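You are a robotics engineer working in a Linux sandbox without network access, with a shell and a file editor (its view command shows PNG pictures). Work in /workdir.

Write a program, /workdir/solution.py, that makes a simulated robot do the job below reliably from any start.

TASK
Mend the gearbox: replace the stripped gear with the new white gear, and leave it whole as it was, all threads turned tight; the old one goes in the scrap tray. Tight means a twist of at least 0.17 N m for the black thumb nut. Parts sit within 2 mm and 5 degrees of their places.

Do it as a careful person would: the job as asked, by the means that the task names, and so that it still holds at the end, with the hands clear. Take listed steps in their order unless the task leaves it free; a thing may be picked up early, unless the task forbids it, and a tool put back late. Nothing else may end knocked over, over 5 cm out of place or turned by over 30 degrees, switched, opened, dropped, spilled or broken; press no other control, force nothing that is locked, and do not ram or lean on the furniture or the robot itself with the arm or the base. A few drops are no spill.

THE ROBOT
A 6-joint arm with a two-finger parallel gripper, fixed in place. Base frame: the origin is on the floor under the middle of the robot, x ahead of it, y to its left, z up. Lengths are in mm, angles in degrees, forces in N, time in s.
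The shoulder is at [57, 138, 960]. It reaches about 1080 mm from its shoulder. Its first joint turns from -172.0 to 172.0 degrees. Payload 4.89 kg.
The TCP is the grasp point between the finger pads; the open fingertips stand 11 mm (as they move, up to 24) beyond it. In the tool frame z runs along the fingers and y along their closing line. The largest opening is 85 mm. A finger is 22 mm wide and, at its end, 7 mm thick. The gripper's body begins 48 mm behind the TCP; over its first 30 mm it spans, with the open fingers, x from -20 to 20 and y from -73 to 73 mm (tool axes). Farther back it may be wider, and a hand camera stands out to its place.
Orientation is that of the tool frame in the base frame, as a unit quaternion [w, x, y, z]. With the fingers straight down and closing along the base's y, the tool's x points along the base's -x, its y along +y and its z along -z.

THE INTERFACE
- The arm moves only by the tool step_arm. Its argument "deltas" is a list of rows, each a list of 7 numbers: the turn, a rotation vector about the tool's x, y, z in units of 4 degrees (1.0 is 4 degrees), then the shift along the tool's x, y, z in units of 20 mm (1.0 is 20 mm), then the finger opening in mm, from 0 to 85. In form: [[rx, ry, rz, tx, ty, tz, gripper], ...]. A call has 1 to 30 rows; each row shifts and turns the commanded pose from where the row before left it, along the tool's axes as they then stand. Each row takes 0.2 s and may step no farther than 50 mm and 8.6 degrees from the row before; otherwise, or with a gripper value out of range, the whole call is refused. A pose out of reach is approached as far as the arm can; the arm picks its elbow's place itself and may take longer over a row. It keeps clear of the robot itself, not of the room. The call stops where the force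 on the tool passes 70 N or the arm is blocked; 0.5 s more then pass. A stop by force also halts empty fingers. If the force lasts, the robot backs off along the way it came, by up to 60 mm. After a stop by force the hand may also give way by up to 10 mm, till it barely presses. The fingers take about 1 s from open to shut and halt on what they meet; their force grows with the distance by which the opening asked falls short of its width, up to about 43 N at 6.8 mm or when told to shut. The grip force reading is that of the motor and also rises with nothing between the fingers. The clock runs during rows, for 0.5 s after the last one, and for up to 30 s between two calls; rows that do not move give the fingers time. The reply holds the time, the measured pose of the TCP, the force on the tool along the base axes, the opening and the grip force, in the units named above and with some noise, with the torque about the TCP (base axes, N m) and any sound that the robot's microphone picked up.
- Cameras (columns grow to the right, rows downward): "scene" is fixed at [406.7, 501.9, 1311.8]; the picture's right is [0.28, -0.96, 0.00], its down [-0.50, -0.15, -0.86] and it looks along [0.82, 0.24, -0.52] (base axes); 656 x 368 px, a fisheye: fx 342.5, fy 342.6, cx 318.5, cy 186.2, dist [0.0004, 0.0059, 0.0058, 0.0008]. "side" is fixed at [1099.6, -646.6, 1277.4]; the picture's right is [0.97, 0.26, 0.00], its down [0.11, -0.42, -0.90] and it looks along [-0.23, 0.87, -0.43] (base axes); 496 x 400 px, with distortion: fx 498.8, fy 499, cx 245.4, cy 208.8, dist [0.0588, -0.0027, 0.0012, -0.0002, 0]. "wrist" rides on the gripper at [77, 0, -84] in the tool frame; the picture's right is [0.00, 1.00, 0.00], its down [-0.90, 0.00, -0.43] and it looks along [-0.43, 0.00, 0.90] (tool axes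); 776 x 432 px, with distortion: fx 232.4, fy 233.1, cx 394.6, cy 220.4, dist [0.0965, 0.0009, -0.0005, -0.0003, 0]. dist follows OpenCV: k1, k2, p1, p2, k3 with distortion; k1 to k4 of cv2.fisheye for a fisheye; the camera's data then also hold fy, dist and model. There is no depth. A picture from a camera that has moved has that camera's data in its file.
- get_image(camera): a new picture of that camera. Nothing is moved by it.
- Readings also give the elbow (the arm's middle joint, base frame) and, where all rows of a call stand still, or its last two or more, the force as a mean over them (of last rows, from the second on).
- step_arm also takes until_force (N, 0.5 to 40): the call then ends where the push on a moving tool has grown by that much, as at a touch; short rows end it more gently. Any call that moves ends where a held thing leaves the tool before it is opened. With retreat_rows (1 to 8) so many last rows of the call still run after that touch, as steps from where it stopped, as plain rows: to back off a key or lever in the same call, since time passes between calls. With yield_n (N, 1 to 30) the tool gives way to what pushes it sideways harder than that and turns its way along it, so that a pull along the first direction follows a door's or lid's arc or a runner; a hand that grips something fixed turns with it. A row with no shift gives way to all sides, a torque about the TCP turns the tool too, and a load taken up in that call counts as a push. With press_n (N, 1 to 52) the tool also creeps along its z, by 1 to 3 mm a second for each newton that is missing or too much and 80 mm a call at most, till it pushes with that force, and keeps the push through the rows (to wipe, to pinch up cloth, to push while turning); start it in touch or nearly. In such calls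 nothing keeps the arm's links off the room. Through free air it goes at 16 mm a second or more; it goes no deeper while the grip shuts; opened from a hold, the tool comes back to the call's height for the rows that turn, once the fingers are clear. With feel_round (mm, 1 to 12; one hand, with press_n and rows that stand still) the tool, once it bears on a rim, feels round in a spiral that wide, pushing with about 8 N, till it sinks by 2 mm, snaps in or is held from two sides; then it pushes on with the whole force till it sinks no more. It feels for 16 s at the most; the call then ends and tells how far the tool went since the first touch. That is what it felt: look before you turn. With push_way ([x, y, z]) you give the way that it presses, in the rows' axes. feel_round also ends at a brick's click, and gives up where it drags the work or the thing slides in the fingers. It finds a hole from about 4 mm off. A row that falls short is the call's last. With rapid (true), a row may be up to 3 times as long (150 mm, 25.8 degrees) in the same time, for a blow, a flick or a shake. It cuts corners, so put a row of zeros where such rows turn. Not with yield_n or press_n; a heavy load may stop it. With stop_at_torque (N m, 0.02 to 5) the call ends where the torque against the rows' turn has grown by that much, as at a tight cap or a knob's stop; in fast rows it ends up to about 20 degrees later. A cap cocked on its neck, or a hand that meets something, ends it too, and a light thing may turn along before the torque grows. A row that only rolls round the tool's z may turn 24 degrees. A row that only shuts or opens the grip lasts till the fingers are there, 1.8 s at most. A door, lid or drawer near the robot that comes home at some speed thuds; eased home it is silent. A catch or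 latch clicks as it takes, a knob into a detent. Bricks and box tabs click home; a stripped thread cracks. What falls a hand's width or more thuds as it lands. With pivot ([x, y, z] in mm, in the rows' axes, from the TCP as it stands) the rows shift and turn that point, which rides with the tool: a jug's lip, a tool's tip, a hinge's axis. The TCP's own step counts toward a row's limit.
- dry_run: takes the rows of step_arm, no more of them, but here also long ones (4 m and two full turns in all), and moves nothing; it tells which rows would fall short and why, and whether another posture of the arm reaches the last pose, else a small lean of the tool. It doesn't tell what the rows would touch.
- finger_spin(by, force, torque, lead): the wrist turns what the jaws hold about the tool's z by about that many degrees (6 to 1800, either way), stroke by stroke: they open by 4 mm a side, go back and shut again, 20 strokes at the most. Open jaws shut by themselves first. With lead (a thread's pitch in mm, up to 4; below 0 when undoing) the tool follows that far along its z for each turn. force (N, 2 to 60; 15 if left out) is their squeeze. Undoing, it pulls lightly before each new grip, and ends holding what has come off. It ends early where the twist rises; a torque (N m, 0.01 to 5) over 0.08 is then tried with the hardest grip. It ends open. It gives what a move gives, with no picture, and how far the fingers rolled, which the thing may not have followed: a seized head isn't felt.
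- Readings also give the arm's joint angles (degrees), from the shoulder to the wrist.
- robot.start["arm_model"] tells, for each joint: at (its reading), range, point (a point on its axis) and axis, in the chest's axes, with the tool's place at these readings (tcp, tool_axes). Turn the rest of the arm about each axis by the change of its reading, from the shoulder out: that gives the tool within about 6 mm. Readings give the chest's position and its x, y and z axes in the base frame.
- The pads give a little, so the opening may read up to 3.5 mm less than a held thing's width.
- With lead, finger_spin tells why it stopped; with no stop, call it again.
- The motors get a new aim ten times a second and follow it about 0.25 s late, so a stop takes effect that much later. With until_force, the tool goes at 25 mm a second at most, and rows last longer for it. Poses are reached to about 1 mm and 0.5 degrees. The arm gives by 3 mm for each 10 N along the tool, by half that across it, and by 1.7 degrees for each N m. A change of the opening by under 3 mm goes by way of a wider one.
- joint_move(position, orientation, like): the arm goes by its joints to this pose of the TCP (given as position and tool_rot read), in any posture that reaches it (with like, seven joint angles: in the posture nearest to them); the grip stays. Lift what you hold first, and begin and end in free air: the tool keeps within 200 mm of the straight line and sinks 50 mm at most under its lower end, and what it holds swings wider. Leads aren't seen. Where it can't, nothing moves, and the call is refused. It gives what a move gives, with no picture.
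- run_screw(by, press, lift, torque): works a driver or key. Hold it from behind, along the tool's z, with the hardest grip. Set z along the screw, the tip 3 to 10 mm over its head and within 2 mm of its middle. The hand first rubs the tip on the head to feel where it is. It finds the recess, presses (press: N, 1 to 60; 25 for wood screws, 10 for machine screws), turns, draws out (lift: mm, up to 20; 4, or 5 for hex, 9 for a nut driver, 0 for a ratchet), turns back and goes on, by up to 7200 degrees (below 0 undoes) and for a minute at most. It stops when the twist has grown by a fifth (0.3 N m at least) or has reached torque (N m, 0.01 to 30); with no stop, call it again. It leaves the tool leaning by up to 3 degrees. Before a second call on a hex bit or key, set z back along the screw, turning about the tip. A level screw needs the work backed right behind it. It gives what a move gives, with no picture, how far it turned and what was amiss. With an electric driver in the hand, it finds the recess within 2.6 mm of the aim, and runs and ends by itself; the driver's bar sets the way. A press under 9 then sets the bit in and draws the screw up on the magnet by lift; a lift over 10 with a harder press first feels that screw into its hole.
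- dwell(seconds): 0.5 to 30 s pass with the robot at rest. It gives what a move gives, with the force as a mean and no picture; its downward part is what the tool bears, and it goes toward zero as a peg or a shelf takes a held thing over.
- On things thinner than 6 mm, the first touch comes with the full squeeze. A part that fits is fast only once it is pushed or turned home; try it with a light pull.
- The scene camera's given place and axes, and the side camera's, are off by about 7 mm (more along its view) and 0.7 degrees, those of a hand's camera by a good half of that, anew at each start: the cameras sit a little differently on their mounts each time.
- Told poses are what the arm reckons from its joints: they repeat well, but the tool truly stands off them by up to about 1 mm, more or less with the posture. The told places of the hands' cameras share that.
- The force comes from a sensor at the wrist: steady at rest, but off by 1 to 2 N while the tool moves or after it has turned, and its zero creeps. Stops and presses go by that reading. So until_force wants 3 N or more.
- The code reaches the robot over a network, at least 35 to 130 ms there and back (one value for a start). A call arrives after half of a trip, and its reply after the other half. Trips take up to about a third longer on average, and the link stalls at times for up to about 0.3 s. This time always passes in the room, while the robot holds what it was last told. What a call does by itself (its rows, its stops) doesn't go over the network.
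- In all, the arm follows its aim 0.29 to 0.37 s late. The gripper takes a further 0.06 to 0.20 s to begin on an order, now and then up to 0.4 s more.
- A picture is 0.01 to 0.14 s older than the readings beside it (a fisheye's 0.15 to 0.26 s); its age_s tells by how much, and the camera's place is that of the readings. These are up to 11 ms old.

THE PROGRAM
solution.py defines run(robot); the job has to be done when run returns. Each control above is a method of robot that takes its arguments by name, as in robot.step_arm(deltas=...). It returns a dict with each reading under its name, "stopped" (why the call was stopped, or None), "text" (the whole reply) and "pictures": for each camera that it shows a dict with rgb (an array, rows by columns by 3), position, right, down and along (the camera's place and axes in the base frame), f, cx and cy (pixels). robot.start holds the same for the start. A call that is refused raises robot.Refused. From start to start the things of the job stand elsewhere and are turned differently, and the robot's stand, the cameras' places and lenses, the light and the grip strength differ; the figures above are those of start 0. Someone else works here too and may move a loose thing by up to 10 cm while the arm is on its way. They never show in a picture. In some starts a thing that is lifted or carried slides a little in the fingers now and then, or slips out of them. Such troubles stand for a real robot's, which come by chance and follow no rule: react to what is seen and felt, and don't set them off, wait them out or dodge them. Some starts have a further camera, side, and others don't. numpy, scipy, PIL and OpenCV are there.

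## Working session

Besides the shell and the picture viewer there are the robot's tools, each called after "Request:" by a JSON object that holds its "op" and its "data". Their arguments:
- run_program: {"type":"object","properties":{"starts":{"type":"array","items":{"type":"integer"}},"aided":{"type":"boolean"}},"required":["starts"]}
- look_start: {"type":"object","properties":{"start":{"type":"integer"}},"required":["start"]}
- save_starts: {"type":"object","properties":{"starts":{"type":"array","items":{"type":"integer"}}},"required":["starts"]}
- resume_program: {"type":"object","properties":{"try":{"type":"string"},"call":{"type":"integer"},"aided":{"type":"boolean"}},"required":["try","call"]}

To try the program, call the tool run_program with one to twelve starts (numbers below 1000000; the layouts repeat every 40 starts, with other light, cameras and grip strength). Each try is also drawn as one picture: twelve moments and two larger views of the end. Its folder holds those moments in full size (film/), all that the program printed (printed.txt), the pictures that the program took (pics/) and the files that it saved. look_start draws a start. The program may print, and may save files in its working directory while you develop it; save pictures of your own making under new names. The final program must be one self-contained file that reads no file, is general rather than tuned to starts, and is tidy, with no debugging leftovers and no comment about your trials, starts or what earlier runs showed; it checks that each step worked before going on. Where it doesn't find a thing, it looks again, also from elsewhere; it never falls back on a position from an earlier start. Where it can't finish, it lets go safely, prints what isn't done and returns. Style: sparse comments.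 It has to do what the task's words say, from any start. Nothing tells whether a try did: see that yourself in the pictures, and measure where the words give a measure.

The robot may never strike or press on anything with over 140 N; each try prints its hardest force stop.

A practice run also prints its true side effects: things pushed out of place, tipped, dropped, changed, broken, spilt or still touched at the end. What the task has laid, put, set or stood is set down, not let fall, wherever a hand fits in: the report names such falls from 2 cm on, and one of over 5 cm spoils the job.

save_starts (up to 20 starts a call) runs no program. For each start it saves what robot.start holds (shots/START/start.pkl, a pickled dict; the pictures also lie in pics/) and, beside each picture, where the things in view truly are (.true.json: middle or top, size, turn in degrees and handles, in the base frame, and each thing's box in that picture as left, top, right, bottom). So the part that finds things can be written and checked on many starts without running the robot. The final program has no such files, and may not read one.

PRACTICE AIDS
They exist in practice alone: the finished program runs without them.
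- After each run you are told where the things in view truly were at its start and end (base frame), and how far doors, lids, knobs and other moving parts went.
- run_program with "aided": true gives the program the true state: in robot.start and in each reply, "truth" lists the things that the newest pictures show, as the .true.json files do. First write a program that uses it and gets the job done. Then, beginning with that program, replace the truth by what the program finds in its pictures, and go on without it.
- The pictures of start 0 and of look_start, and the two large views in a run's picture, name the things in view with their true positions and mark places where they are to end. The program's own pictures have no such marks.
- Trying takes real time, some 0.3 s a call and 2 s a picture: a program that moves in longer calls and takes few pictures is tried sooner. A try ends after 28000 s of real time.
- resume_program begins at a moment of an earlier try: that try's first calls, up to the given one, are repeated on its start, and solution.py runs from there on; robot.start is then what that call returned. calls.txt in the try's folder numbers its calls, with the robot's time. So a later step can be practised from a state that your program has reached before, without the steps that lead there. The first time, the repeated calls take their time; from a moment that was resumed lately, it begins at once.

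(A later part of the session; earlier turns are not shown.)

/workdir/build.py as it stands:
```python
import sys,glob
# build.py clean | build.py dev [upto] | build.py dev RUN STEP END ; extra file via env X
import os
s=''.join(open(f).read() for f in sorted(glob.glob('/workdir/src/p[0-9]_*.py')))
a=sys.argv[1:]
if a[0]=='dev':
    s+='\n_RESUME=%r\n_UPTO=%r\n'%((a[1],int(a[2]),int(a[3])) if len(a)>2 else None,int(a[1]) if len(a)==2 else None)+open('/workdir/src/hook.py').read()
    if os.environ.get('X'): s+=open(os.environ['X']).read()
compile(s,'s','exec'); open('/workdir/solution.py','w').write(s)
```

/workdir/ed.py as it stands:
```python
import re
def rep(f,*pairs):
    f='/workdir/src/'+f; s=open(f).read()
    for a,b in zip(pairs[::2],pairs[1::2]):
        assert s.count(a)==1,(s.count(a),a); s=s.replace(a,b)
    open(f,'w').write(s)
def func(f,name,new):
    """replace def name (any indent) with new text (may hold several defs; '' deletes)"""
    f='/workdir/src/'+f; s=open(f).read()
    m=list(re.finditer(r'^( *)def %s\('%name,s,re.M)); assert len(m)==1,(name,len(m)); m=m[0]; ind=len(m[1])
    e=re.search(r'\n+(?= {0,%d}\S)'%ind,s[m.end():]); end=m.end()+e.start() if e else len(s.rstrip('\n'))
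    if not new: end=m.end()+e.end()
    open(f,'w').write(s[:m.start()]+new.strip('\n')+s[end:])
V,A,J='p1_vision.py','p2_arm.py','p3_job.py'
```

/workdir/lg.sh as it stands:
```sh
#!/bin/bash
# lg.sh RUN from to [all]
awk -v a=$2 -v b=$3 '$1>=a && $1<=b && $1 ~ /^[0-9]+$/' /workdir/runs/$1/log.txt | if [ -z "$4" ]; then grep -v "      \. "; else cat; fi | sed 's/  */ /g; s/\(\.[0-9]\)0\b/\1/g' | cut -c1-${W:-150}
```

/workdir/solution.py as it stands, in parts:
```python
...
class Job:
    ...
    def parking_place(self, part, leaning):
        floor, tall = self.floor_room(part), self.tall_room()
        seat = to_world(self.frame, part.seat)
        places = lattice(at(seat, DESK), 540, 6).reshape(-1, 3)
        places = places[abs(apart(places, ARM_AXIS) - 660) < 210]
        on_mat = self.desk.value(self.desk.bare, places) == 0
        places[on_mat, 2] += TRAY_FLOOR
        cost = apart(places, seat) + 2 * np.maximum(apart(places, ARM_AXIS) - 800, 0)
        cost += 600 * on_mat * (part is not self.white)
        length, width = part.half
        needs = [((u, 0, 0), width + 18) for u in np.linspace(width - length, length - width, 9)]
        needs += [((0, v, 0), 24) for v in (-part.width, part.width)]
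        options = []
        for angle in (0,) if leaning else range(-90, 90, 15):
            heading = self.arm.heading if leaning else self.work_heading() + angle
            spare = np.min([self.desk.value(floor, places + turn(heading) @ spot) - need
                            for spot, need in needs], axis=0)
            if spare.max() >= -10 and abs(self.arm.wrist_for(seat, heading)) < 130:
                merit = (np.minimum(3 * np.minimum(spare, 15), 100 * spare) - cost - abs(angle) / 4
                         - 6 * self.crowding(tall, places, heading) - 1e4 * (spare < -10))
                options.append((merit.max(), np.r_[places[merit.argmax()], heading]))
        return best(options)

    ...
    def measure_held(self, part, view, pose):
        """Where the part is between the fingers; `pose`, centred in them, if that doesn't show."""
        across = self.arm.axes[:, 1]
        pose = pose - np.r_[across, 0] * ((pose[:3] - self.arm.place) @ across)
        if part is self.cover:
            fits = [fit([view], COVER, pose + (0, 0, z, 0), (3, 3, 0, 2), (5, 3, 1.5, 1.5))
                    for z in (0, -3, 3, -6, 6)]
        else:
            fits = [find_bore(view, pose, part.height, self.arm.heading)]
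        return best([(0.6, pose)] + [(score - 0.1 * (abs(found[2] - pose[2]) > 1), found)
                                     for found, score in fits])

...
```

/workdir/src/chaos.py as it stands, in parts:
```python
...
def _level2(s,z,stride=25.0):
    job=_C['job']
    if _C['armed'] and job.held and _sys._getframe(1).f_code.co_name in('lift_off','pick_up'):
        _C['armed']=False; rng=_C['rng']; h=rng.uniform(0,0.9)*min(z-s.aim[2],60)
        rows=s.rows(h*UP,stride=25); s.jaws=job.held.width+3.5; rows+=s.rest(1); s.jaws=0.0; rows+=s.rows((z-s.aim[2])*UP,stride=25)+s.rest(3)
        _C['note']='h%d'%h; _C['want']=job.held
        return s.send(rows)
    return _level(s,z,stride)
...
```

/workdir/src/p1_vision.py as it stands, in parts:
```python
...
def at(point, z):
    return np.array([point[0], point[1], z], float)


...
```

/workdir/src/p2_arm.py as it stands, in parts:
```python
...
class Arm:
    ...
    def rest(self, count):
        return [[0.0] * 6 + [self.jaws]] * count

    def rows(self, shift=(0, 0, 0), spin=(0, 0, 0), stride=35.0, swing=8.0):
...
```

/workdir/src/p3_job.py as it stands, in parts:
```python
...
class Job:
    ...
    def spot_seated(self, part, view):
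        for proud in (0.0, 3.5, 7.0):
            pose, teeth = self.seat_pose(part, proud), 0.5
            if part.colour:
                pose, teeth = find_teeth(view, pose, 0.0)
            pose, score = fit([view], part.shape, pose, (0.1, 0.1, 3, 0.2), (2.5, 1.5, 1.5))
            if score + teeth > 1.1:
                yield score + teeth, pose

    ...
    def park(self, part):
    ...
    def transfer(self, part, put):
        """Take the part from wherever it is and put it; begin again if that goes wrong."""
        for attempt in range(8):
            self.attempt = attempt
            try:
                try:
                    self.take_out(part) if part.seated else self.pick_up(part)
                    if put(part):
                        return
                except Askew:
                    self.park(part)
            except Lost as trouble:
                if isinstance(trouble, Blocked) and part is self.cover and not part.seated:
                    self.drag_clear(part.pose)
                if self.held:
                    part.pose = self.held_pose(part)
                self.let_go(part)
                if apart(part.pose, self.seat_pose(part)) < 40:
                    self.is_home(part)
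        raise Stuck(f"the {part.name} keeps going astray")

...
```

```bash
cd /workdir && cat > /tmp/e.py <<'EOF'
import sys; sys.path.insert(0,'/workdir')
from ed import *
rep(J,'''            if score + teeth > 1.1:
''','''            if score + teeth > (1.2 if part is self.cover else 1.1):
''','''                except Askew:
                    self.park(part)
''','''                except Askew:
                    if self.park(part) and put == self.park:
                        return
''')
rep('chaos.py',"h=rng.uniform(0,0.9)*min(z-s.aim[2],60)","h=min(rng.uniform(0.3,1.7),0.98)*min(z-s.aim[2],70)","s.jaws=job.held.width+3.5; rows+=s.rest(1)","s.jaws=job.held.width+3.5; rows+=s.rows(at(rng.normal(0,2.5,2),0)*(job.held is job.cover))+s.rest(1)")
EOF
python /tmp/e.py; X=src/chaos.py python build.py dev
```

```text
(no output)
```

Request:
{"op": "run_program", "data": {"starts": [48,58,10,11,14,17], "aided": true}}

```text
start 48: the program ran to its end; ended at 3714 s after 2271 calls; force stops 0; side effects: none; picture: runs/034_start48/film.png
truly, at the start (base frame, mm): gearbox frame middle [740.0, 540.0, 788.0], turned -51.0 degrees; gearbox cover middle [740.0, 540.0, 824.0], turned -51.0 degrees; white gear middle [512.0, 767.0, 768.0], turned -117.0 degrees; blue gear middle [747.0, 531.0, 805.0], turned -51.0 degrees; green gear middle [768.0, 505.0, 809.0], turned -51.0 degrees; black thumb nut middle [686.0, 606.0, 826.0], turned -51.0 degrees; black thumb nut middle [793.0, 474.0, 826.0], turned -51.0 degrees; stripped gear middle [726.0, 559.0, 801.0], turned -51.0 degrees; tray scrap top [819.0, 353.0, 754.0], turned -40.0 degrees
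truly, at the end (base frame, mm): gearbox frame middle [740.0, 541.0, 788.0], turned -51.0 degrees; gearbox cover middle [367.0, 767.0, 757.0], turned -81.0 degrees; white gear middle [725.0, 559.0, 801.0], turned 129.0 degrees; blue gear middle [719.0, 453.0, 760.0], turned 166.0 degrees; green gear middle [804.0, 503.0, 792.0], turned 143.0 degrees; black thumb nut middle [793.0, 475.0, 826.0], turned 152.0 degrees; black thumb nut middle [579.0, 607.0, 756.0], turned -133.0 degrees; stripped gear middle [817.0, 352.0, 768.0], turned 89.0 degrees; tray scrap top [819.0, 353.0, 754.0], turned -40.0 degrees; white queen middle [875.0, 675.0, 772.0], turned -33.0 degrees; white knight middle [908.0, 642.0, 770.0], turned 49.0 degrees; white rook middle [919.0, 631.0, 770.0], turned -53.0 degrees; white bishop middle [864.0, 686.0, 771.0], turned -16.0 degrees; white knight middle [853.0, 696.0, 770.0], turned 59.0 degrees; white rook middle [843.0, 707.0, 770.0], turned -16.0 degrees; white pawn middle [929.0, 642.0, 768.0], turned -17.0 degrees
truly, parts that move: clock lever turns from -4 (shut) to 4 (open) degrees: 3.5 at the start, 3.5 to 3.5 on the way, 3.5 at the end; far chessboard half turns from 180 (shut) to 0 (open) degrees: -0 at the start, -0 to -0 on the way, -0 at the end; clock plus one minute key slides from 0 (shut) to 2 (open) mm: -0 at the start, -0 to -0 on the way, -0 at the end; clock reset key slides from 0 (shut) to 2 (open) mm: -0 at the start, -0 to -0 on the way, -0 at the end; carton lid turns from 0 (shut) to 150 (open) degrees: -0 at the start, -0 to -0 on the way, -0 at the end
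left  park h12 du0 dv0 z75 tilt0 v81 ok1
right park h14 du0 dv0 z75 tilt0 v164 ok1
cover park h30 du2 dv0 z76 tilt0 v207 ok1
green park h18 du2 dv2 z52 tilt27 v238 STUCK
blue  park h12 du2 dv0 z58 tilt18 v284 STUCK
strip scra h15 du0 dv1 z37 tilt0 v327 ok1
white fit_ h68 du-296 dv-31 z4 tilt0 v364 ok1
cover fit_ h53 du-68 dv-120 z0 tilt0 v410 STUCK
right fit_ h40 du-44 dv-86 z0 tilt180 v982 ok6
left  fit_ h68 du34 dv-93 z0 tilt180 v1537 STUCK

start 58: the program ran to its end; ended at 1445 s after 861 calls; force stops 0; side effects: none; picture: runs/034_start58/film.png
truly, at the start (base frame, mm): gearbox frame middle [717.0, 443.0, 788.0], turned -36.0 degrees; gearbox cover middle [717.0, 443.0, 824.0], turned -36.0 degrees; white gear middle [838.0, 498.0, 764.0], turned -119.0 degrees; blue gear middle [726.0, 436.0, 805.0], turned -36.0 degrees; green gear middle [754.0, 416.0, 809.0], turned -36.0 degrees; black thumb nut middle [648.0, 492.0, 826.0], turned -36.0 degrees; black thumb nut middle [786.0, 393.0, 826.0], turned -36.0 degrees; stripped gear middle [699.0, 458.0, 801.0], turned -36.0 degrees; tray scrap top [876.0, 320.0, 754.0], turned -58.0 degrees
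truly, at the end (base frame, mm): gearbox frame middle [717.0, 443.0, 788.0], turned -36.0 degrees; gearbox cover middle [717.0, 443.0, 824.0], turned -37.0 degrees; white gear middle [698.0, 457.0, 801.0], turned -144.0 degrees; blue gear middle [726.0, 436.0, 805.0], turned -65.0 degrees; green gear middle [754.0, 416.0, 809.0], turned 7.0 degrees; black thumb nut middle [653.0, 496.0, 831.0], turned -64.0 degrees; black thumb nut middle [785.0, 392.0, 826.0], turned 119.0 degrees; stripped gear middle [875.0, 319.0, 768.0], turned 91.0 degrees; tray scrap top [876.0, 320.0, 754.0], turned -58.0 degrees; scrap tray middle [876.0, 320.0, 760.0], turned -58.0 degrees; wooden piece tray middle [988.0, 472.0, 757.0], turned -41.0 degrees; white king middle [921.0, 628.0, 773.0], turned -45.0 degrees; white queen middle [910.0, 640.0, 772.0], turned -33.0 degrees; white bishop middle [933.0, 617.0, 771.0], turned -19.0 degrees; white knight middle [944.0, 607.0, 770.0], turned 49.0 degrees; white rook middle [954.0, 596.0, 770.0], turned -53.0 degrees
truly, parts that move: clock start and pause key slides from 0 (shut) to 2 (open) mm: -0 at the start, -0 to -0 on the way, -0 at the end; carton lid turns from 0 (shut) to 150 (open) degrees: -0 at the start, -0 to -0 on the way, -0 at the end; clock lever turns from -4 (shut) to 4 (open) degrees: 3.5 at the start, 3.5 to 3.5 on the way, 3.5 at the end
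left  park h13 du0 dv0 z75 tilt0 v79 ok1
right park h16 du0 dv0 z75 tilt0 v164 ok1
cover park h21 du0 dv0 z67 tilt0 v210 ok1
green park h25 du0 dv0 z53 tilt0 v240 ok1
blue  park h10 du0 dv0 z45 tilt0 v272 ok1
strip scra h7 du0 dv3 z37 tilt0 v305 ok1
white fit_ h68 du87 dv115 z0 tilt0 v344 ok2
blue  fit_ h68 du-583 dv65 z0 tilt0 v405 ok1
green fit_ h68 du-436 dv18 z0 tilt0 v454 ok1
cover fit_ h33 du-411 dv78 z0 tilt0 v501 ok2
right fit_ h52 du-156 dv99 z0 tilt0 v571 ok1
left  fit_ h68 du-241 dv67 z0 tilt180 v666 STUCK

start 10: the program ran to its end; ended at 2339 s after 1399 calls; force stops 1, the hardest at 70 N; side effects: none; picture: runs/034_start10/film.png
truly, at the start (base frame, mm): gearbox frame middle [717.0, 414.0, 788.0], turned -5.0 degrees; gearbox cover middle [717.0, 414.0, 824.0], turned -5.0 degrees; white gear middle [496.0, 557.0, 768.0], turned -93.0 degrees; blue gear middle [728.0, 413.0, 805.0], turned -5.0 degrees; green gear middle [762.0, 410.0, 809.0], turned -5.0 degrees; black thumb nut middle [632.0, 422.0, 826.0], turned -5.0 degrees; black thumb nut middle [801.0, 406.0, 826.0], turned -5.0 degrees; stripped gear middle [694.0, 418.0, 801.0], turned -5.0 degrees; tray scrap top [825.0, 213.0, 754.0], turned -47.0 degrees
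truly, at the end (base frame, mm): gearbox frame middle [717.0, 414.0, 788.0], turned -6.0 degrees; gearbox cover middle [717.0, 414.0, 824.0], turned -6.0 degrees; white gear middle [693.0, 416.0, 801.0], turned -6.0 degrees; blue gear middle [728.0, 413.0, 805.0], turned -6.0 degrees; green gear middle [762.0, 409.0, 809.0], turned -51.0 degrees; black thumb nut middle [632.0, 422.0, 826.0], turned -36.0 degrees; black thumb nut middle [801.0, 406.0, 826.0], turned -68.0 degrees; stripped gear middle [827.0, 214.0, 768.0], turned -15.0 degrees; tray scrap top [825.0, 213.0, 754.0], turned -47.0 degrees; white knight middle [853.0, 554.0, 770.0], turned 59.0 degrees; white rook middle [843.0, 565.0, 770.0], turned -16.0 degrees; white bishop middle [865.0, 544.0, 771.0], turned -16.0 degrees; white queen middle [875.0, 533.0, 772.0], turned -33.0 degrees; white king middle [886.0, 522.0, 773.0], turned -45.0 degrees; white bishop middle [897.0, 511.0, 771.0], turned -19.0 degrees; white knight middle [908.0, 500.0, 770.0], turned 49.0 degrees
truly, parts that move: carton lid turns from 0 (shut) to 150 (open) degrees: -0 at the start, -0 to -0 on the way, -0 at the end
left  park h16 du0 dv0 z75 tilt0 v79 ok1
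right park h10 du0 dv0 z75 tilt0 v166 ok1
cover park h30 du0 dv0 z67 tilt0 v207 ok1
green park h18 du0 dv0 z53 tilt0 v238 ok1
blue  park h18 du0 dv0 z45 tilt0 v271 ok1
strip scra h15 du0 dv2 z37 tilt0 v304 ok1
white fit_ h46 du-211 dv120 z4 tilt0 v339 ok1
blue  fit_ h68 du-319 dv236 z0 tilt0 v380 ok1
green fit_ h23 du-74 dv-114 z0 tilt0 v421 ok1
cover fit_ h68 du-24 dv118 z0 tilt0 v466 ok2
right fit_ h68 du19 dv-78 z0 tilt180 v525 STUCK
left  fit_ h68 du169 dv0 z70 tilt180 v1311 ok1

start 11: the program ran to its end; ended at 1038 s after 660 calls; force stops 0; side effects: none; picture: runs/034_start11/film.png
truly, at the start (base frame, mm): gearbox frame middle [749.0, 362.0, 788.0], turned -31.0 degrees; gearbox cover middle [749.0, 362.0, 824.0], turned -31.0 degrees; white gear middle [541.0, 498.0, 768.0], turned -158.0 degrees; blue gear middle [759.0, 356.0, 805.0], turned -31.0 degrees; green gear middle [788.0, 338.0, 809.0], turned -31.0 degrees; black thumb nut middle [676.0, 405.0, 826.0], turned -31.0 degrees; black thumb nut middle [822.0, 318.0, 826.0], turned -31.0 degrees; stripped gear middle [730.0, 375.0, 801.0], turned -31.0 degrees; tray scrap top [837.0, 164.0, 754.0], turned -51.0 degrees; scrap tray middle [837.0, 164.0, 760.0], turned -51.0 degrees
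truly, at the end (base frame, mm): gearbox frame middle [749.0, 362.0, 788.0], turned -31.0 degrees; gearbox cover middle [749.0, 362.0, 824.0], turned -31.0 degrees; white gear middle [729.0, 374.0, 801.0], turned 149.0 degrees; blue gear middle [759.0, 356.0, 805.0], turned -31.0 degrees; green gear middle [788.0, 338.0, 809.0], turned 133.0 degrees; black thumb nut middle [602.0, 421.0, 756.0], turned 34.0 degrees; black thumb nut middle [822.0, 318.0, 826.0], turned -29.0 degrees; stripped gear middle [840.0, 166.0, 768.0], turned 1.0 degrees; tray scrap top [837.0, 164.0, 754.0], turned -51.0 degrees; white queen middle [875.0, 463.0, 772.0], turned -33.0 degrees; white king middle [886.0, 451.0, 773.0], turned -45.0 degrees; white bishop middle [864.0, 474.0, 771.0], turned -16.0 degrees; white knight middle [853.0, 484.0, 770.0], turned 59.0 degrees; white bishop middle [897.0, 441.0, 771.0], turned -19.0 degrees; white rook middle [843.0, 495.0, 770.0], turned -16.0 degrees; white knight middle [908.0, 430.0, 770.0], turned 49.0 degrees
truly, parts that move: carton lid turns from 0 (shut) to 150 (open) degrees: -0 at the start, -0 to -0 on the way, -0 at the end
left  park h14 du0 dv0 z75 tilt0 v83 ok1
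right park h12 du0 dv0 z75 tilt0 v170 ok1
cover park h13 du0 dv0 z67 tilt0 v214 ok1
green park h25 du0 dv0 z53 tilt0 v247 ok1
blue  park h5 du1 dv0 z45 tilt0 v280 ok1
strip scra h15 du0 dv1 z37 tilt0 v313 ok1
white fit_ h49 du-225 dv9 z4 tilt0 v354 ok1
blue  fit_ h67 du-378 dv76 z0 tilt0 v392 ok1
green fit_ h34 du-95 dv-114 z0 tilt0 v433 ok1
cover fit_ h68 du0 dv39 z110 tilt0 v469 ok0
right fit_ h68 du-43 dv-125 z0 tilt0 v497 ok1
left  fit_ h29 du-70 dv-26 z0 tilt180 v592 STUCK

start 14: the program ran to its end; ended at 1208 s after 732 calls; force stops 0; side effects: none; picture: runs/034_start14/film.png
truly, at the start (base frame, mm): gearbox frame middle [751.0, 504.0, 788.0], turned -39.0 degrees; gearbox cover middle [751.0, 504.0, 824.0], turned -39.0 degrees; white gear middle [612.0, 454.0, 764.0], turned 128.0 degrees; blue gear middle [759.0, 497.0, 805.0], turned -39.0 degrees; green gear middle [786.0, 476.0, 809.0], turned -39.0 degrees; black thumb nut middle [685.0, 558.0, 826.0], turned -39.0 degrees; black thumb nut middle [817.0, 451.0, 826.0], turned -39.0 degrees; stripped gear middle [734.0, 521.0, 801.0], turned -39.0 degrees; tray scrap top [822.0, 285.0, 754.0], turned -46.0 degrees
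truly, at the end (base frame, mm): gearbox frame middle [751.0, 504.0, 788.0], turned -39.0 degrees; gearbox cover middle [751.0, 504.0, 824.0], turned -39.0 degrees; white gear middle [733.0, 519.0, 801.0], turned 112.0 degrees; blue gear middle [760.0, 497.0, 805.0], turned -42.0 degrees; green gear middle [787.0, 476.0, 809.0], turned -22.0 degrees; black thumb nut middle [595.0, 589.0, 756.0], turned 170.0 degrees; black thumb nut middle [817.0, 450.0, 826.0], turned -118.0 degrees; stripped gear middle [823.0, 287.0, 768.0], turned -15.0 degrees; tray scrap top [822.0, 285.0, 754.0], turned -46.0 degrees; white queen middle [875.0, 604.0, 772.0], turned -33.0 degrees; white king middle [886.0, 593.0, 773.0], turned -45.0 degrees; white bishop middle [865.0, 615.0, 771.0], turned -16.0 degrees; white knight middle [853.0, 625.0, 770.0], turned 59.0 degrees; white bishop middle [897.0, 582.0, 771.0], turned -19.0 degrees; white knight middle [908.0, 571.0, 770.0], turned 49.0 degrees; white rook middle [843.0, 636.0, 770.0], turned -16.0 degrees
truly, parts that move: carton lid turns from 0 (shut) to 150 (open) degrees: -0 at the start, -0 to -0 on the way, -0 at the end
left  park h16 du0 dv0 z75 tilt0 v80 ok1
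right park h16 du0 dv0 z73 tilt0 v166 ok1
cover park h25 du0 dv0 z67 tilt0 v231 ok1
green park h16 du0 dv0 z53 tilt0 v263 ok1
blue  park h7 du0 dv0 z45 tilt0 v295 ok1
strip scra h15 du0 dv1 z37 tilt0 v323 ok1
white fit_ h68 du-95 dv-85 z0 tilt0 v372 ok2
blue  fit_ h26 du-191 dv-126 z0 tilt0 v421 ok1
green fit_ h68 du-41 dv-95 z0 tilt0 v461 ok1
cover fit_ h68 du-423 dv-55 z0 tilt0 v498 ok1
right fit_ h68 du-11 dv-126 z0 tilt0 v540 ok1
left  fit_ h33 du-105 dv-46 z0 tilt180 v634 STUCK

start 17: the program ran to its end; ended at 1579 s after 986 calls; force stops 0; side effects: none; picture: runs/034_start17/film.png
truly, at the start (base frame, mm): gearbox frame middle [640.0, 548.0, 788.0], turned -43.0 degrees; gearbox cover middle [640.0, 548.0, 824.0], turned -43.0 degrees; white gear middle [505.0, 505.0, 764.0], turned 4.0 degrees; blue gear middle [648.0, 541.0, 805.0], turned -43.0 degrees; green gear middle [674.0, 517.0, 809.0], turned -43.0 degrees; black thumb nut middle [578.0, 606.0, 826.0], turned -43.0 degrees; black thumb nut middle [702.0, 491.0, 826.0], turned -43.0 degrees; stripped gear middle [625.0, 566.0, 801.0], turned -43.0 degrees; tray scrap top [709.0, 332.0, 754.0], turned -47.0 degrees
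truly, at the end (base frame, mm): gearbox frame middle [640.0, 549.0, 788.0], turned -43.0 degrees; gearbox cover middle [640.0, 549.0, 824.0], turned -43.0 degrees; white gear middle [623.0, 565.0, 801.0], turned -44.0 degrees; blue gear middle [648.0, 541.0, 805.0], turned -44.0 degrees; green gear middle [673.0, 518.0, 809.0], turned -70.0 degrees; black thumb nut middle [500.0, 570.0, 762.0], turned 34.0 degrees; black thumb nut middle [702.0, 491.0, 826.0], turned -17.0 degrees; stripped gear middle [705.0, 332.0, 768.0], turned 90.0 degrees; tray scrap top [709.0, 332.0, 754.0], turned -47.0 degrees; white queen middle [769.0, 639.0, 772.0], turned -33.0 degrees; white king middle [780.0, 628.0, 773.0], turned -45.0 degrees; white bishop middle [759.0, 650.0, 771.0], turned -16.0 degrees; white knight middle [747.0, 660.0, 770.0], turned 59.0 degrees; white rook middle [737.0, 671.0, 770.0], turned -16.0 degrees; white bishop middle [791.0, 617.0, 771.0], turned -19.0 degrees; white knight middle [802.0, 606.0, 770.0], turned 49.0 degrees
truly, parts that move: carton lid turns from 0 (shut) to 150 (open) degrees: -0 at the start, -0 to -0 on the way, -0 at the end; clock start and pause key slides from 0 (shut) to 2 (open) mm: -0 at the start, -0 to -0 on the way, -0 at the end; clock lever turns from -4 (shut) to 4 (open) degrees: 3.5 at the start, 3.5 to 3.5 on the way, 3.5 at the end
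left  park h16 du0 dv0 z75 tilt0 v82 ok1
right park h11 du0 dv0 z75 tilt0 v168 ok1
cover park h13 du0 dv0 z67 tilt0 v215 ok1
green park h17 du0 dv0 z53 tilt0 v248 ok1
blue  park h13 du0 dv0 z45 tilt0 v278 ok1
strip scra h5 du0 dv2 z37 tilt0 v326 ok2
white fit_ h68 du-42 dv-123 z0 tilt0 v364 ok1
blue  fit_ h68 du293 dv-87 z0 tilt0 v414 ok1
green fit_ h53 du171 dv2 z0 tilt0 v453 ok1
cover fit_ h41 du-398 dv-75 z0 tilt0 v498 ok2
right fit_ h57 du13 dv-117 z0 tilt0 v628 ok1
left  fit_ h46 du110 dv-150 z0 tilt180 v731 STUCK
```

```bash
cd /workdir; for s in 58 10 17 14; do grep "!!" runs/034_start$s/log.txt | grep "cover\|white\|strip" | sed 's/^\([0-9]*\) [0-9]* !!/\1/' | tr '\n' ';'; echo; done; grep -n "70 N\|passed\|over 70\|force limit" runs/034_start10/log.txt | head -3 | cut -c1-200;  grep "!!" runs/034_start10/log.txt | grep nut | tail -12 | sed 's/^\([0-9]*\) [0-9]* !!/\1/' | tr '\n' ';'
```

```text
206 Lost @lift_off:1049 (cover);301 Lost @lift_off:1049 (stripped gear);340 Lost @pick_up:1141 (white gear);351 Askew @pick_up:1143 (white gear);497 Lost @pick_up:1141 (cover);516 Askew @bring_over:1208 (cover);860 Stuck the cover isn't screwed down@inspect:1336 ();
203 Lost @lift_off:1049 (cover);300 Lost @lift_off:1049 (stripped gear);335 Lost @pick_up:1141 (white gear);462 Lost @pick_up:1141 (cover);481 Lost @pick_up:1141 (cover);1398 Stuck the cover isn't screwed down@inspect:1336 ();
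211 Lost @lift_off:1049 (cover);306 Lost @lift_off:1044 (stripped gear);322 Lost @lift_off:1049 (stripped gear);360 Lost @pick_up:1141 (white gear);494 Lost @pick_up:1141 (cover);574 Askew @fit_part:1240 (cover);985 Stuck the cover isn't screwed down@inspect:1336 ();
227 Lost @lift_off:1049 (cover);319 Lost @lift_off:1049 (stripped gear);349 Lost @pick_up:1137 (white gear);368 Lost @pick_up:1141 (white gear);494 Lost @pick_up:1141 (cover);731 Stuck the cover isn't screwed down@inspect:1336 ();
1061:627 1035       . roll 15 (802.40 406.50 857.10) q6 -18.90 F [-4.2, 2.3, 2.4] T [-0.27, -0.52, 0.05] o 0.00 33.20 row 11: the force on the tool passed its limit at 
75 Lost @lift_off:1049 (left thumb nut);162 Lost @lift_off:1049 (right thumb nut);521 Lost @pick_up:1141 (right thumb nut);627 Lost @fit_part:1237 (right thumb nut);745 Askew @fit_part:1240 (right thumb nut);853 Askew @fit_part:1240 (right thumb nut);963 Askew @fit_part:1240 (right thumb nut);1072 Askew @fit_part:1240 (right thumb nut);1177 Askew @fit_part:1240 (right thumb nut);1283 Askew @fit_part:1240 (right thumb nut);1288 Stuck the right thumb nut keeps going astray@transfer:1329 (right thumb nut);1307 Lost @pick_up:1141 (left thumb nut);
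```

```bash
cd /workdir && ./lg.sh 034_start10 618 627 all | grep " \. " | cut -c1-135; echo; ./lg.sh 034_start17 498 574 all | grep -v "TRUE .*\(gear \|nut\|tray\)\|settle\| level \| go " | grep -v "= fit.* 0\. *\] ->" | cut -c1-175 | head -42; ./lg.sh 034_start17 304 306 all | grep " \. "| cut -c1-135
```

```text
618 1020 . feel 5 (802.0 405.9 852.1) q6 167.9 F [-15.67, 2.76, 7.6] T [-0.66, -1.54, 0.12] o 23.2 43.2 
619 1022 . feel 5 (802.1 405.7 853.0) q6 167.8 F [-13.55, 4.31, 7.32] T [-0.53, -1.63, 0.1] o 23.2 42.4 
620 1023 . feel 5 (802.2 405.8 853.4) q6 167.8 F [-15.14, 2.9, 6.51] T [-0.56, -1.6, 0.1] o 23.2 42.4 
621 1025 . feel 5 (802.0 406.1 854.8) q6 167.8 F [-12.88, 4.61, 7.32] T [-0.51, -1.63, 0.1] o 23.2 42.7 
622 1027 . feel 5 (802.2 406.0 855.7) q6 167.8 F [-13.09, 5.21, 7.49] T [-0.61, -1.72, 0.1] o 23.2 43.0 
623 1028 . feel 5 (802.0 406.0 856.7) q6 167.8 F [-13.09, 5.19, 7.4] T [-0.53, -1.64, 0.09] o 23.2 43.4 
624 1030 . feel 5 (802.4 406.3 857.8) q6 167.8 F [-12.94, 5.38, 7.78] T [-0.56, -1.64, 0.1] o 23.2 43.0 
625 1032 . feel 5 (802.3 406.2 860.8) q6 167.8 F [-12.7, 4.85, 7.19] T [-0.49, -1.59, 0.08] o 23.2 42.9 
626 1032 . level 1 (802.4 406.3 856.8) q6 167.8 F [-12.7, 5.3, 7.6] T [-0.58, -1.61, 0.11] o 23.2 43.0 
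627 1035 . roll 15 (802.4 406.5 857.1) q6 -18.9 F [-4.2, 2.3, 2.4] T [-0.27, -0.52, 0.05] o 0.0 33.2 row 11: the force on the tool pass

498 803 TRUE gearbox cover (297.0, 765.0, 750.0, -88.0, 0)
500 806 = retrieve_cover -> False
500 806 > search cover f [296.44 765.11 859.06 272.41] 40
502 809 = fit (v502) S164 [296.44 765.11 752. 270. ] -> ([296.6 764.27 752. 271.87] 0.82)
502 809 = search cover f [296.44 765.11 859.06 272.41] -> (v502 [296.6 764.27 752. 271.87])
504 815 . lower 16 (296.2 764.2 794.7) q6 151.6 F [0.0, 0.1, -0.6] T [-0.02, 0.01, -0.01] o 42.0 0.1 
508 819 = fit (v502 v508) S164 [296.6 764.27 752. 271.87] -> ([296.94 764.58 750.09 272. ] 1.0)
512 824 . lower 6 (296.1 764.4 776.4) q6 151.6 F [-0.3, -0.2, 0.6] T [0.05, -0.02, 0.04] o 42.0 0.1 
513 825 . grip 1 (296.0 764.4 776.5) q6 151.2 F [-0.33, -0.46, 0.72] T [0.04, -0.07, 0.03] o 25.9 44.0 
514 825 TRUE gearbox cover (296.0, 765.0, 750.0, -88.0, 0)
514 825 = fit (v514) S164 [295.99 764.55 750.05 272. ] -> ([295.9 764.57 750.05 272.05] 0.99)
514 825 = fit (v514) S164 [295.99 764.55 747.05 272. ] -> ([295.9 764.32 747.05 272.1 ] 0.55)
514 825 = fit (v514) S164 [295.99 764.55 753.05 272. ] -> ([296.24 764.8 753.05 272.38] 0.52)
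514 825 = fit (v514) S164 [295.99 764.55 744.05 272. ] -> ([296.55 764.4 744.05 272. ] 0.4)
514 825 = fit (v514) S164 [295.99 764.55 756.05 272. ] -> ([296.61 764.89 756.05 272.07] 0.4)
514 825 = measure_held cover v514 [296.94 764.58 750.05 272. ] -> [295.9 764.57 750.05 272.05]
515 827 > fit_part cover
517 831 TRUE gearbox cover (666.0, 576.0, 850.0, 47.0, 0)
517 831 = fit (v517) S168 [640.24 548.41 750. 317.01] -> ([640.28 548.2 750.51 317.01] 1.0)
517 831 = track_frame -> v517
519 834 TRUE gearbox cover (640.0, 548.0, 851.0, -43.0, 0)
519 834 = fit (v519) S164 [639.97 547.79 859.35 316.78] -> ([639.41 547.24 859.35 316.54] 0.39)
519 834 = fit (v519) S164 [639.97 547.79 856.35 316.78] -> ([639.9 547.86 856.35 316.78] 0.47)
519 834 = fit (v519) S164 [639.97 547.79 862.35 316.78] -> ([639.8 547.78 862.35 317.26] 0.32)
519 834 = fit (v519) S164 [639.97 547.79 853.35 316.78] -> ([639.85 547.78 853.35 316.67] 0.7)
519 834 = fit (v519) S164 [639.97 547.79 865.35 316.78] -> ([639.3 547.23 865.35 317.02] 0.32)
519 834 = measure_held cover v519 [639.91 547.72 859.35 316.78] -> [639.97 547.79 859.35 316.78]
519 834 = frame_stands v519 -> True
519 834 = bring_over cover -> 316.91
520 836 . lower 7 (640.2 547.6 855.1) q6 76.7 F [0.5, 1.8, -0.9] T [0.01, -0.11, 0.15] o 25.9 43.4 
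524 841 . lower 9 (640.7 548.4 851.0) q6 76.9 F [-0.1, 0.4, 0.7] T [-0.03, 0.0, 0.0] o 25.9 43.5 row 8: the force on the tool changed by as much a 
529 847 . lower 9 (640.6 547.9 853.5) q6 76.8 F [-2.9, 1.2, 0.7] T [0.12, -0.06, 0.02] o 25.9 43.3 row 5: the force on the tool changed by as much a 
533 852 . lower 9 (639.8 548.3 851.1) q6 77.0 F [0.3, 0.2, 0.1] T [0.0, 0.01, 0.03] o 25.9 43.8 row 9: the force on the tool changed by as much a 
538 858 . lower 9 (640.7 549.1 853.4) q6 76.8 F [-0.8, -0.2, 0.3] T [-0.03, 0.0, 0.02] o 25.9 43.4 row 7: the force on the tool changed by as much a 
542 863 . lower 9 (640.0 547.8 851.1) q6 76.7 F [-0.2, 0.1, 0.6] T [-0.02, -0.1, 0.02] o 25.9 43.6 row 9: the force on the tool changed by as much a 
547 869 . lower 9 (640.8 547.9 853.7) q6 76.6 F [-3.0, 1.8, 0.7] T [0.08, 0.05, 0.0] o 25.9 44.1 row 7: the force on the tool changed by as much a 
552 875 . lower 9 (640.1 548.8 853.0) q6 77.1 F [0.3, -1.6, -1.1] T [0.04, -0.09, -0.01] o 25.9 43.7 row 7: the force on the tool changed by as much a
557 881 . lower 9 (641.4 548.3 853.8) q6 76.6 F [-4.9, -1.8, 0.8] T [-0.05, 0.06, 0.01] o 25.9 44.0 row 6: the force on the tool changed by as much a 
562 887 . lower 9 (640.4 549.3 853.5) q6 77.0 F [-2.5, -2.6, 0.1] T [-0.07, -0.01, 0.19] o 25.9 43.9 row 6: the force on the tool changed by as much a
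567 893 . lower 9 (639.3 548.4 853.6) q6 76.9 F [3.6, 0.6, -0.7] T [-0.01, -0.11, 0.01] o 25.9 43.9 row 7: the force on the tool changed by as much a 
572 899 . lower 9 (640.6 547.7 854.0) q6 76.8 F [0.2, 3.7, -2.2] T [0.12, -0.17, 0.0] o 25.9 43.7 row 6: the force on the tool changed by as much a 
574 901 !! Askew @fit_part:1240 (cover)
304 524 . lower 6 (623.6 563.7 829.5) q6 78.4 F [-0.7, -0.5, -1.2] T [0.06, -0.09, 0.01] o 27.6 0.1 
305 525 . grip 1 (623.6 563.7 829.6) q6 77.9 F [-0.23, -0.49, -0.63] T [0.06, -0.03, 0.0] o 13.9 43.7 
306 527 . lift_off 11 (622.8 563.9 852.9) q6 77.9 F [0.1, 0.2, 0.0] T [-0.02, 0.01, 0.01] o 0.0 35.8 row 9: the held thing left the too
```

```bash
cd /workdir && cat > /tmp/e.py <<'EOF'
import sys; sys.path.insert(0,'/workdir')
from ed import *
rep(J,"for z in (0, -3, 3, -6, 6)]","for z in (0, -3, 3, -6, 6, -9)]")
EOF
python /tmp/e.py; python build.py dev; sed -i 's/cost += 600 \* on_mat/cost += (600 if int(self.mount[0] * 1000) % 2 else -200) * on_mat/' solution.py; grep -n "on_mat \*" solution.py
```

```text
771:        cost += (600 if int(self.mount[0] * 1000) % 2 else -200) * on_mat * (part is not self.white)
```

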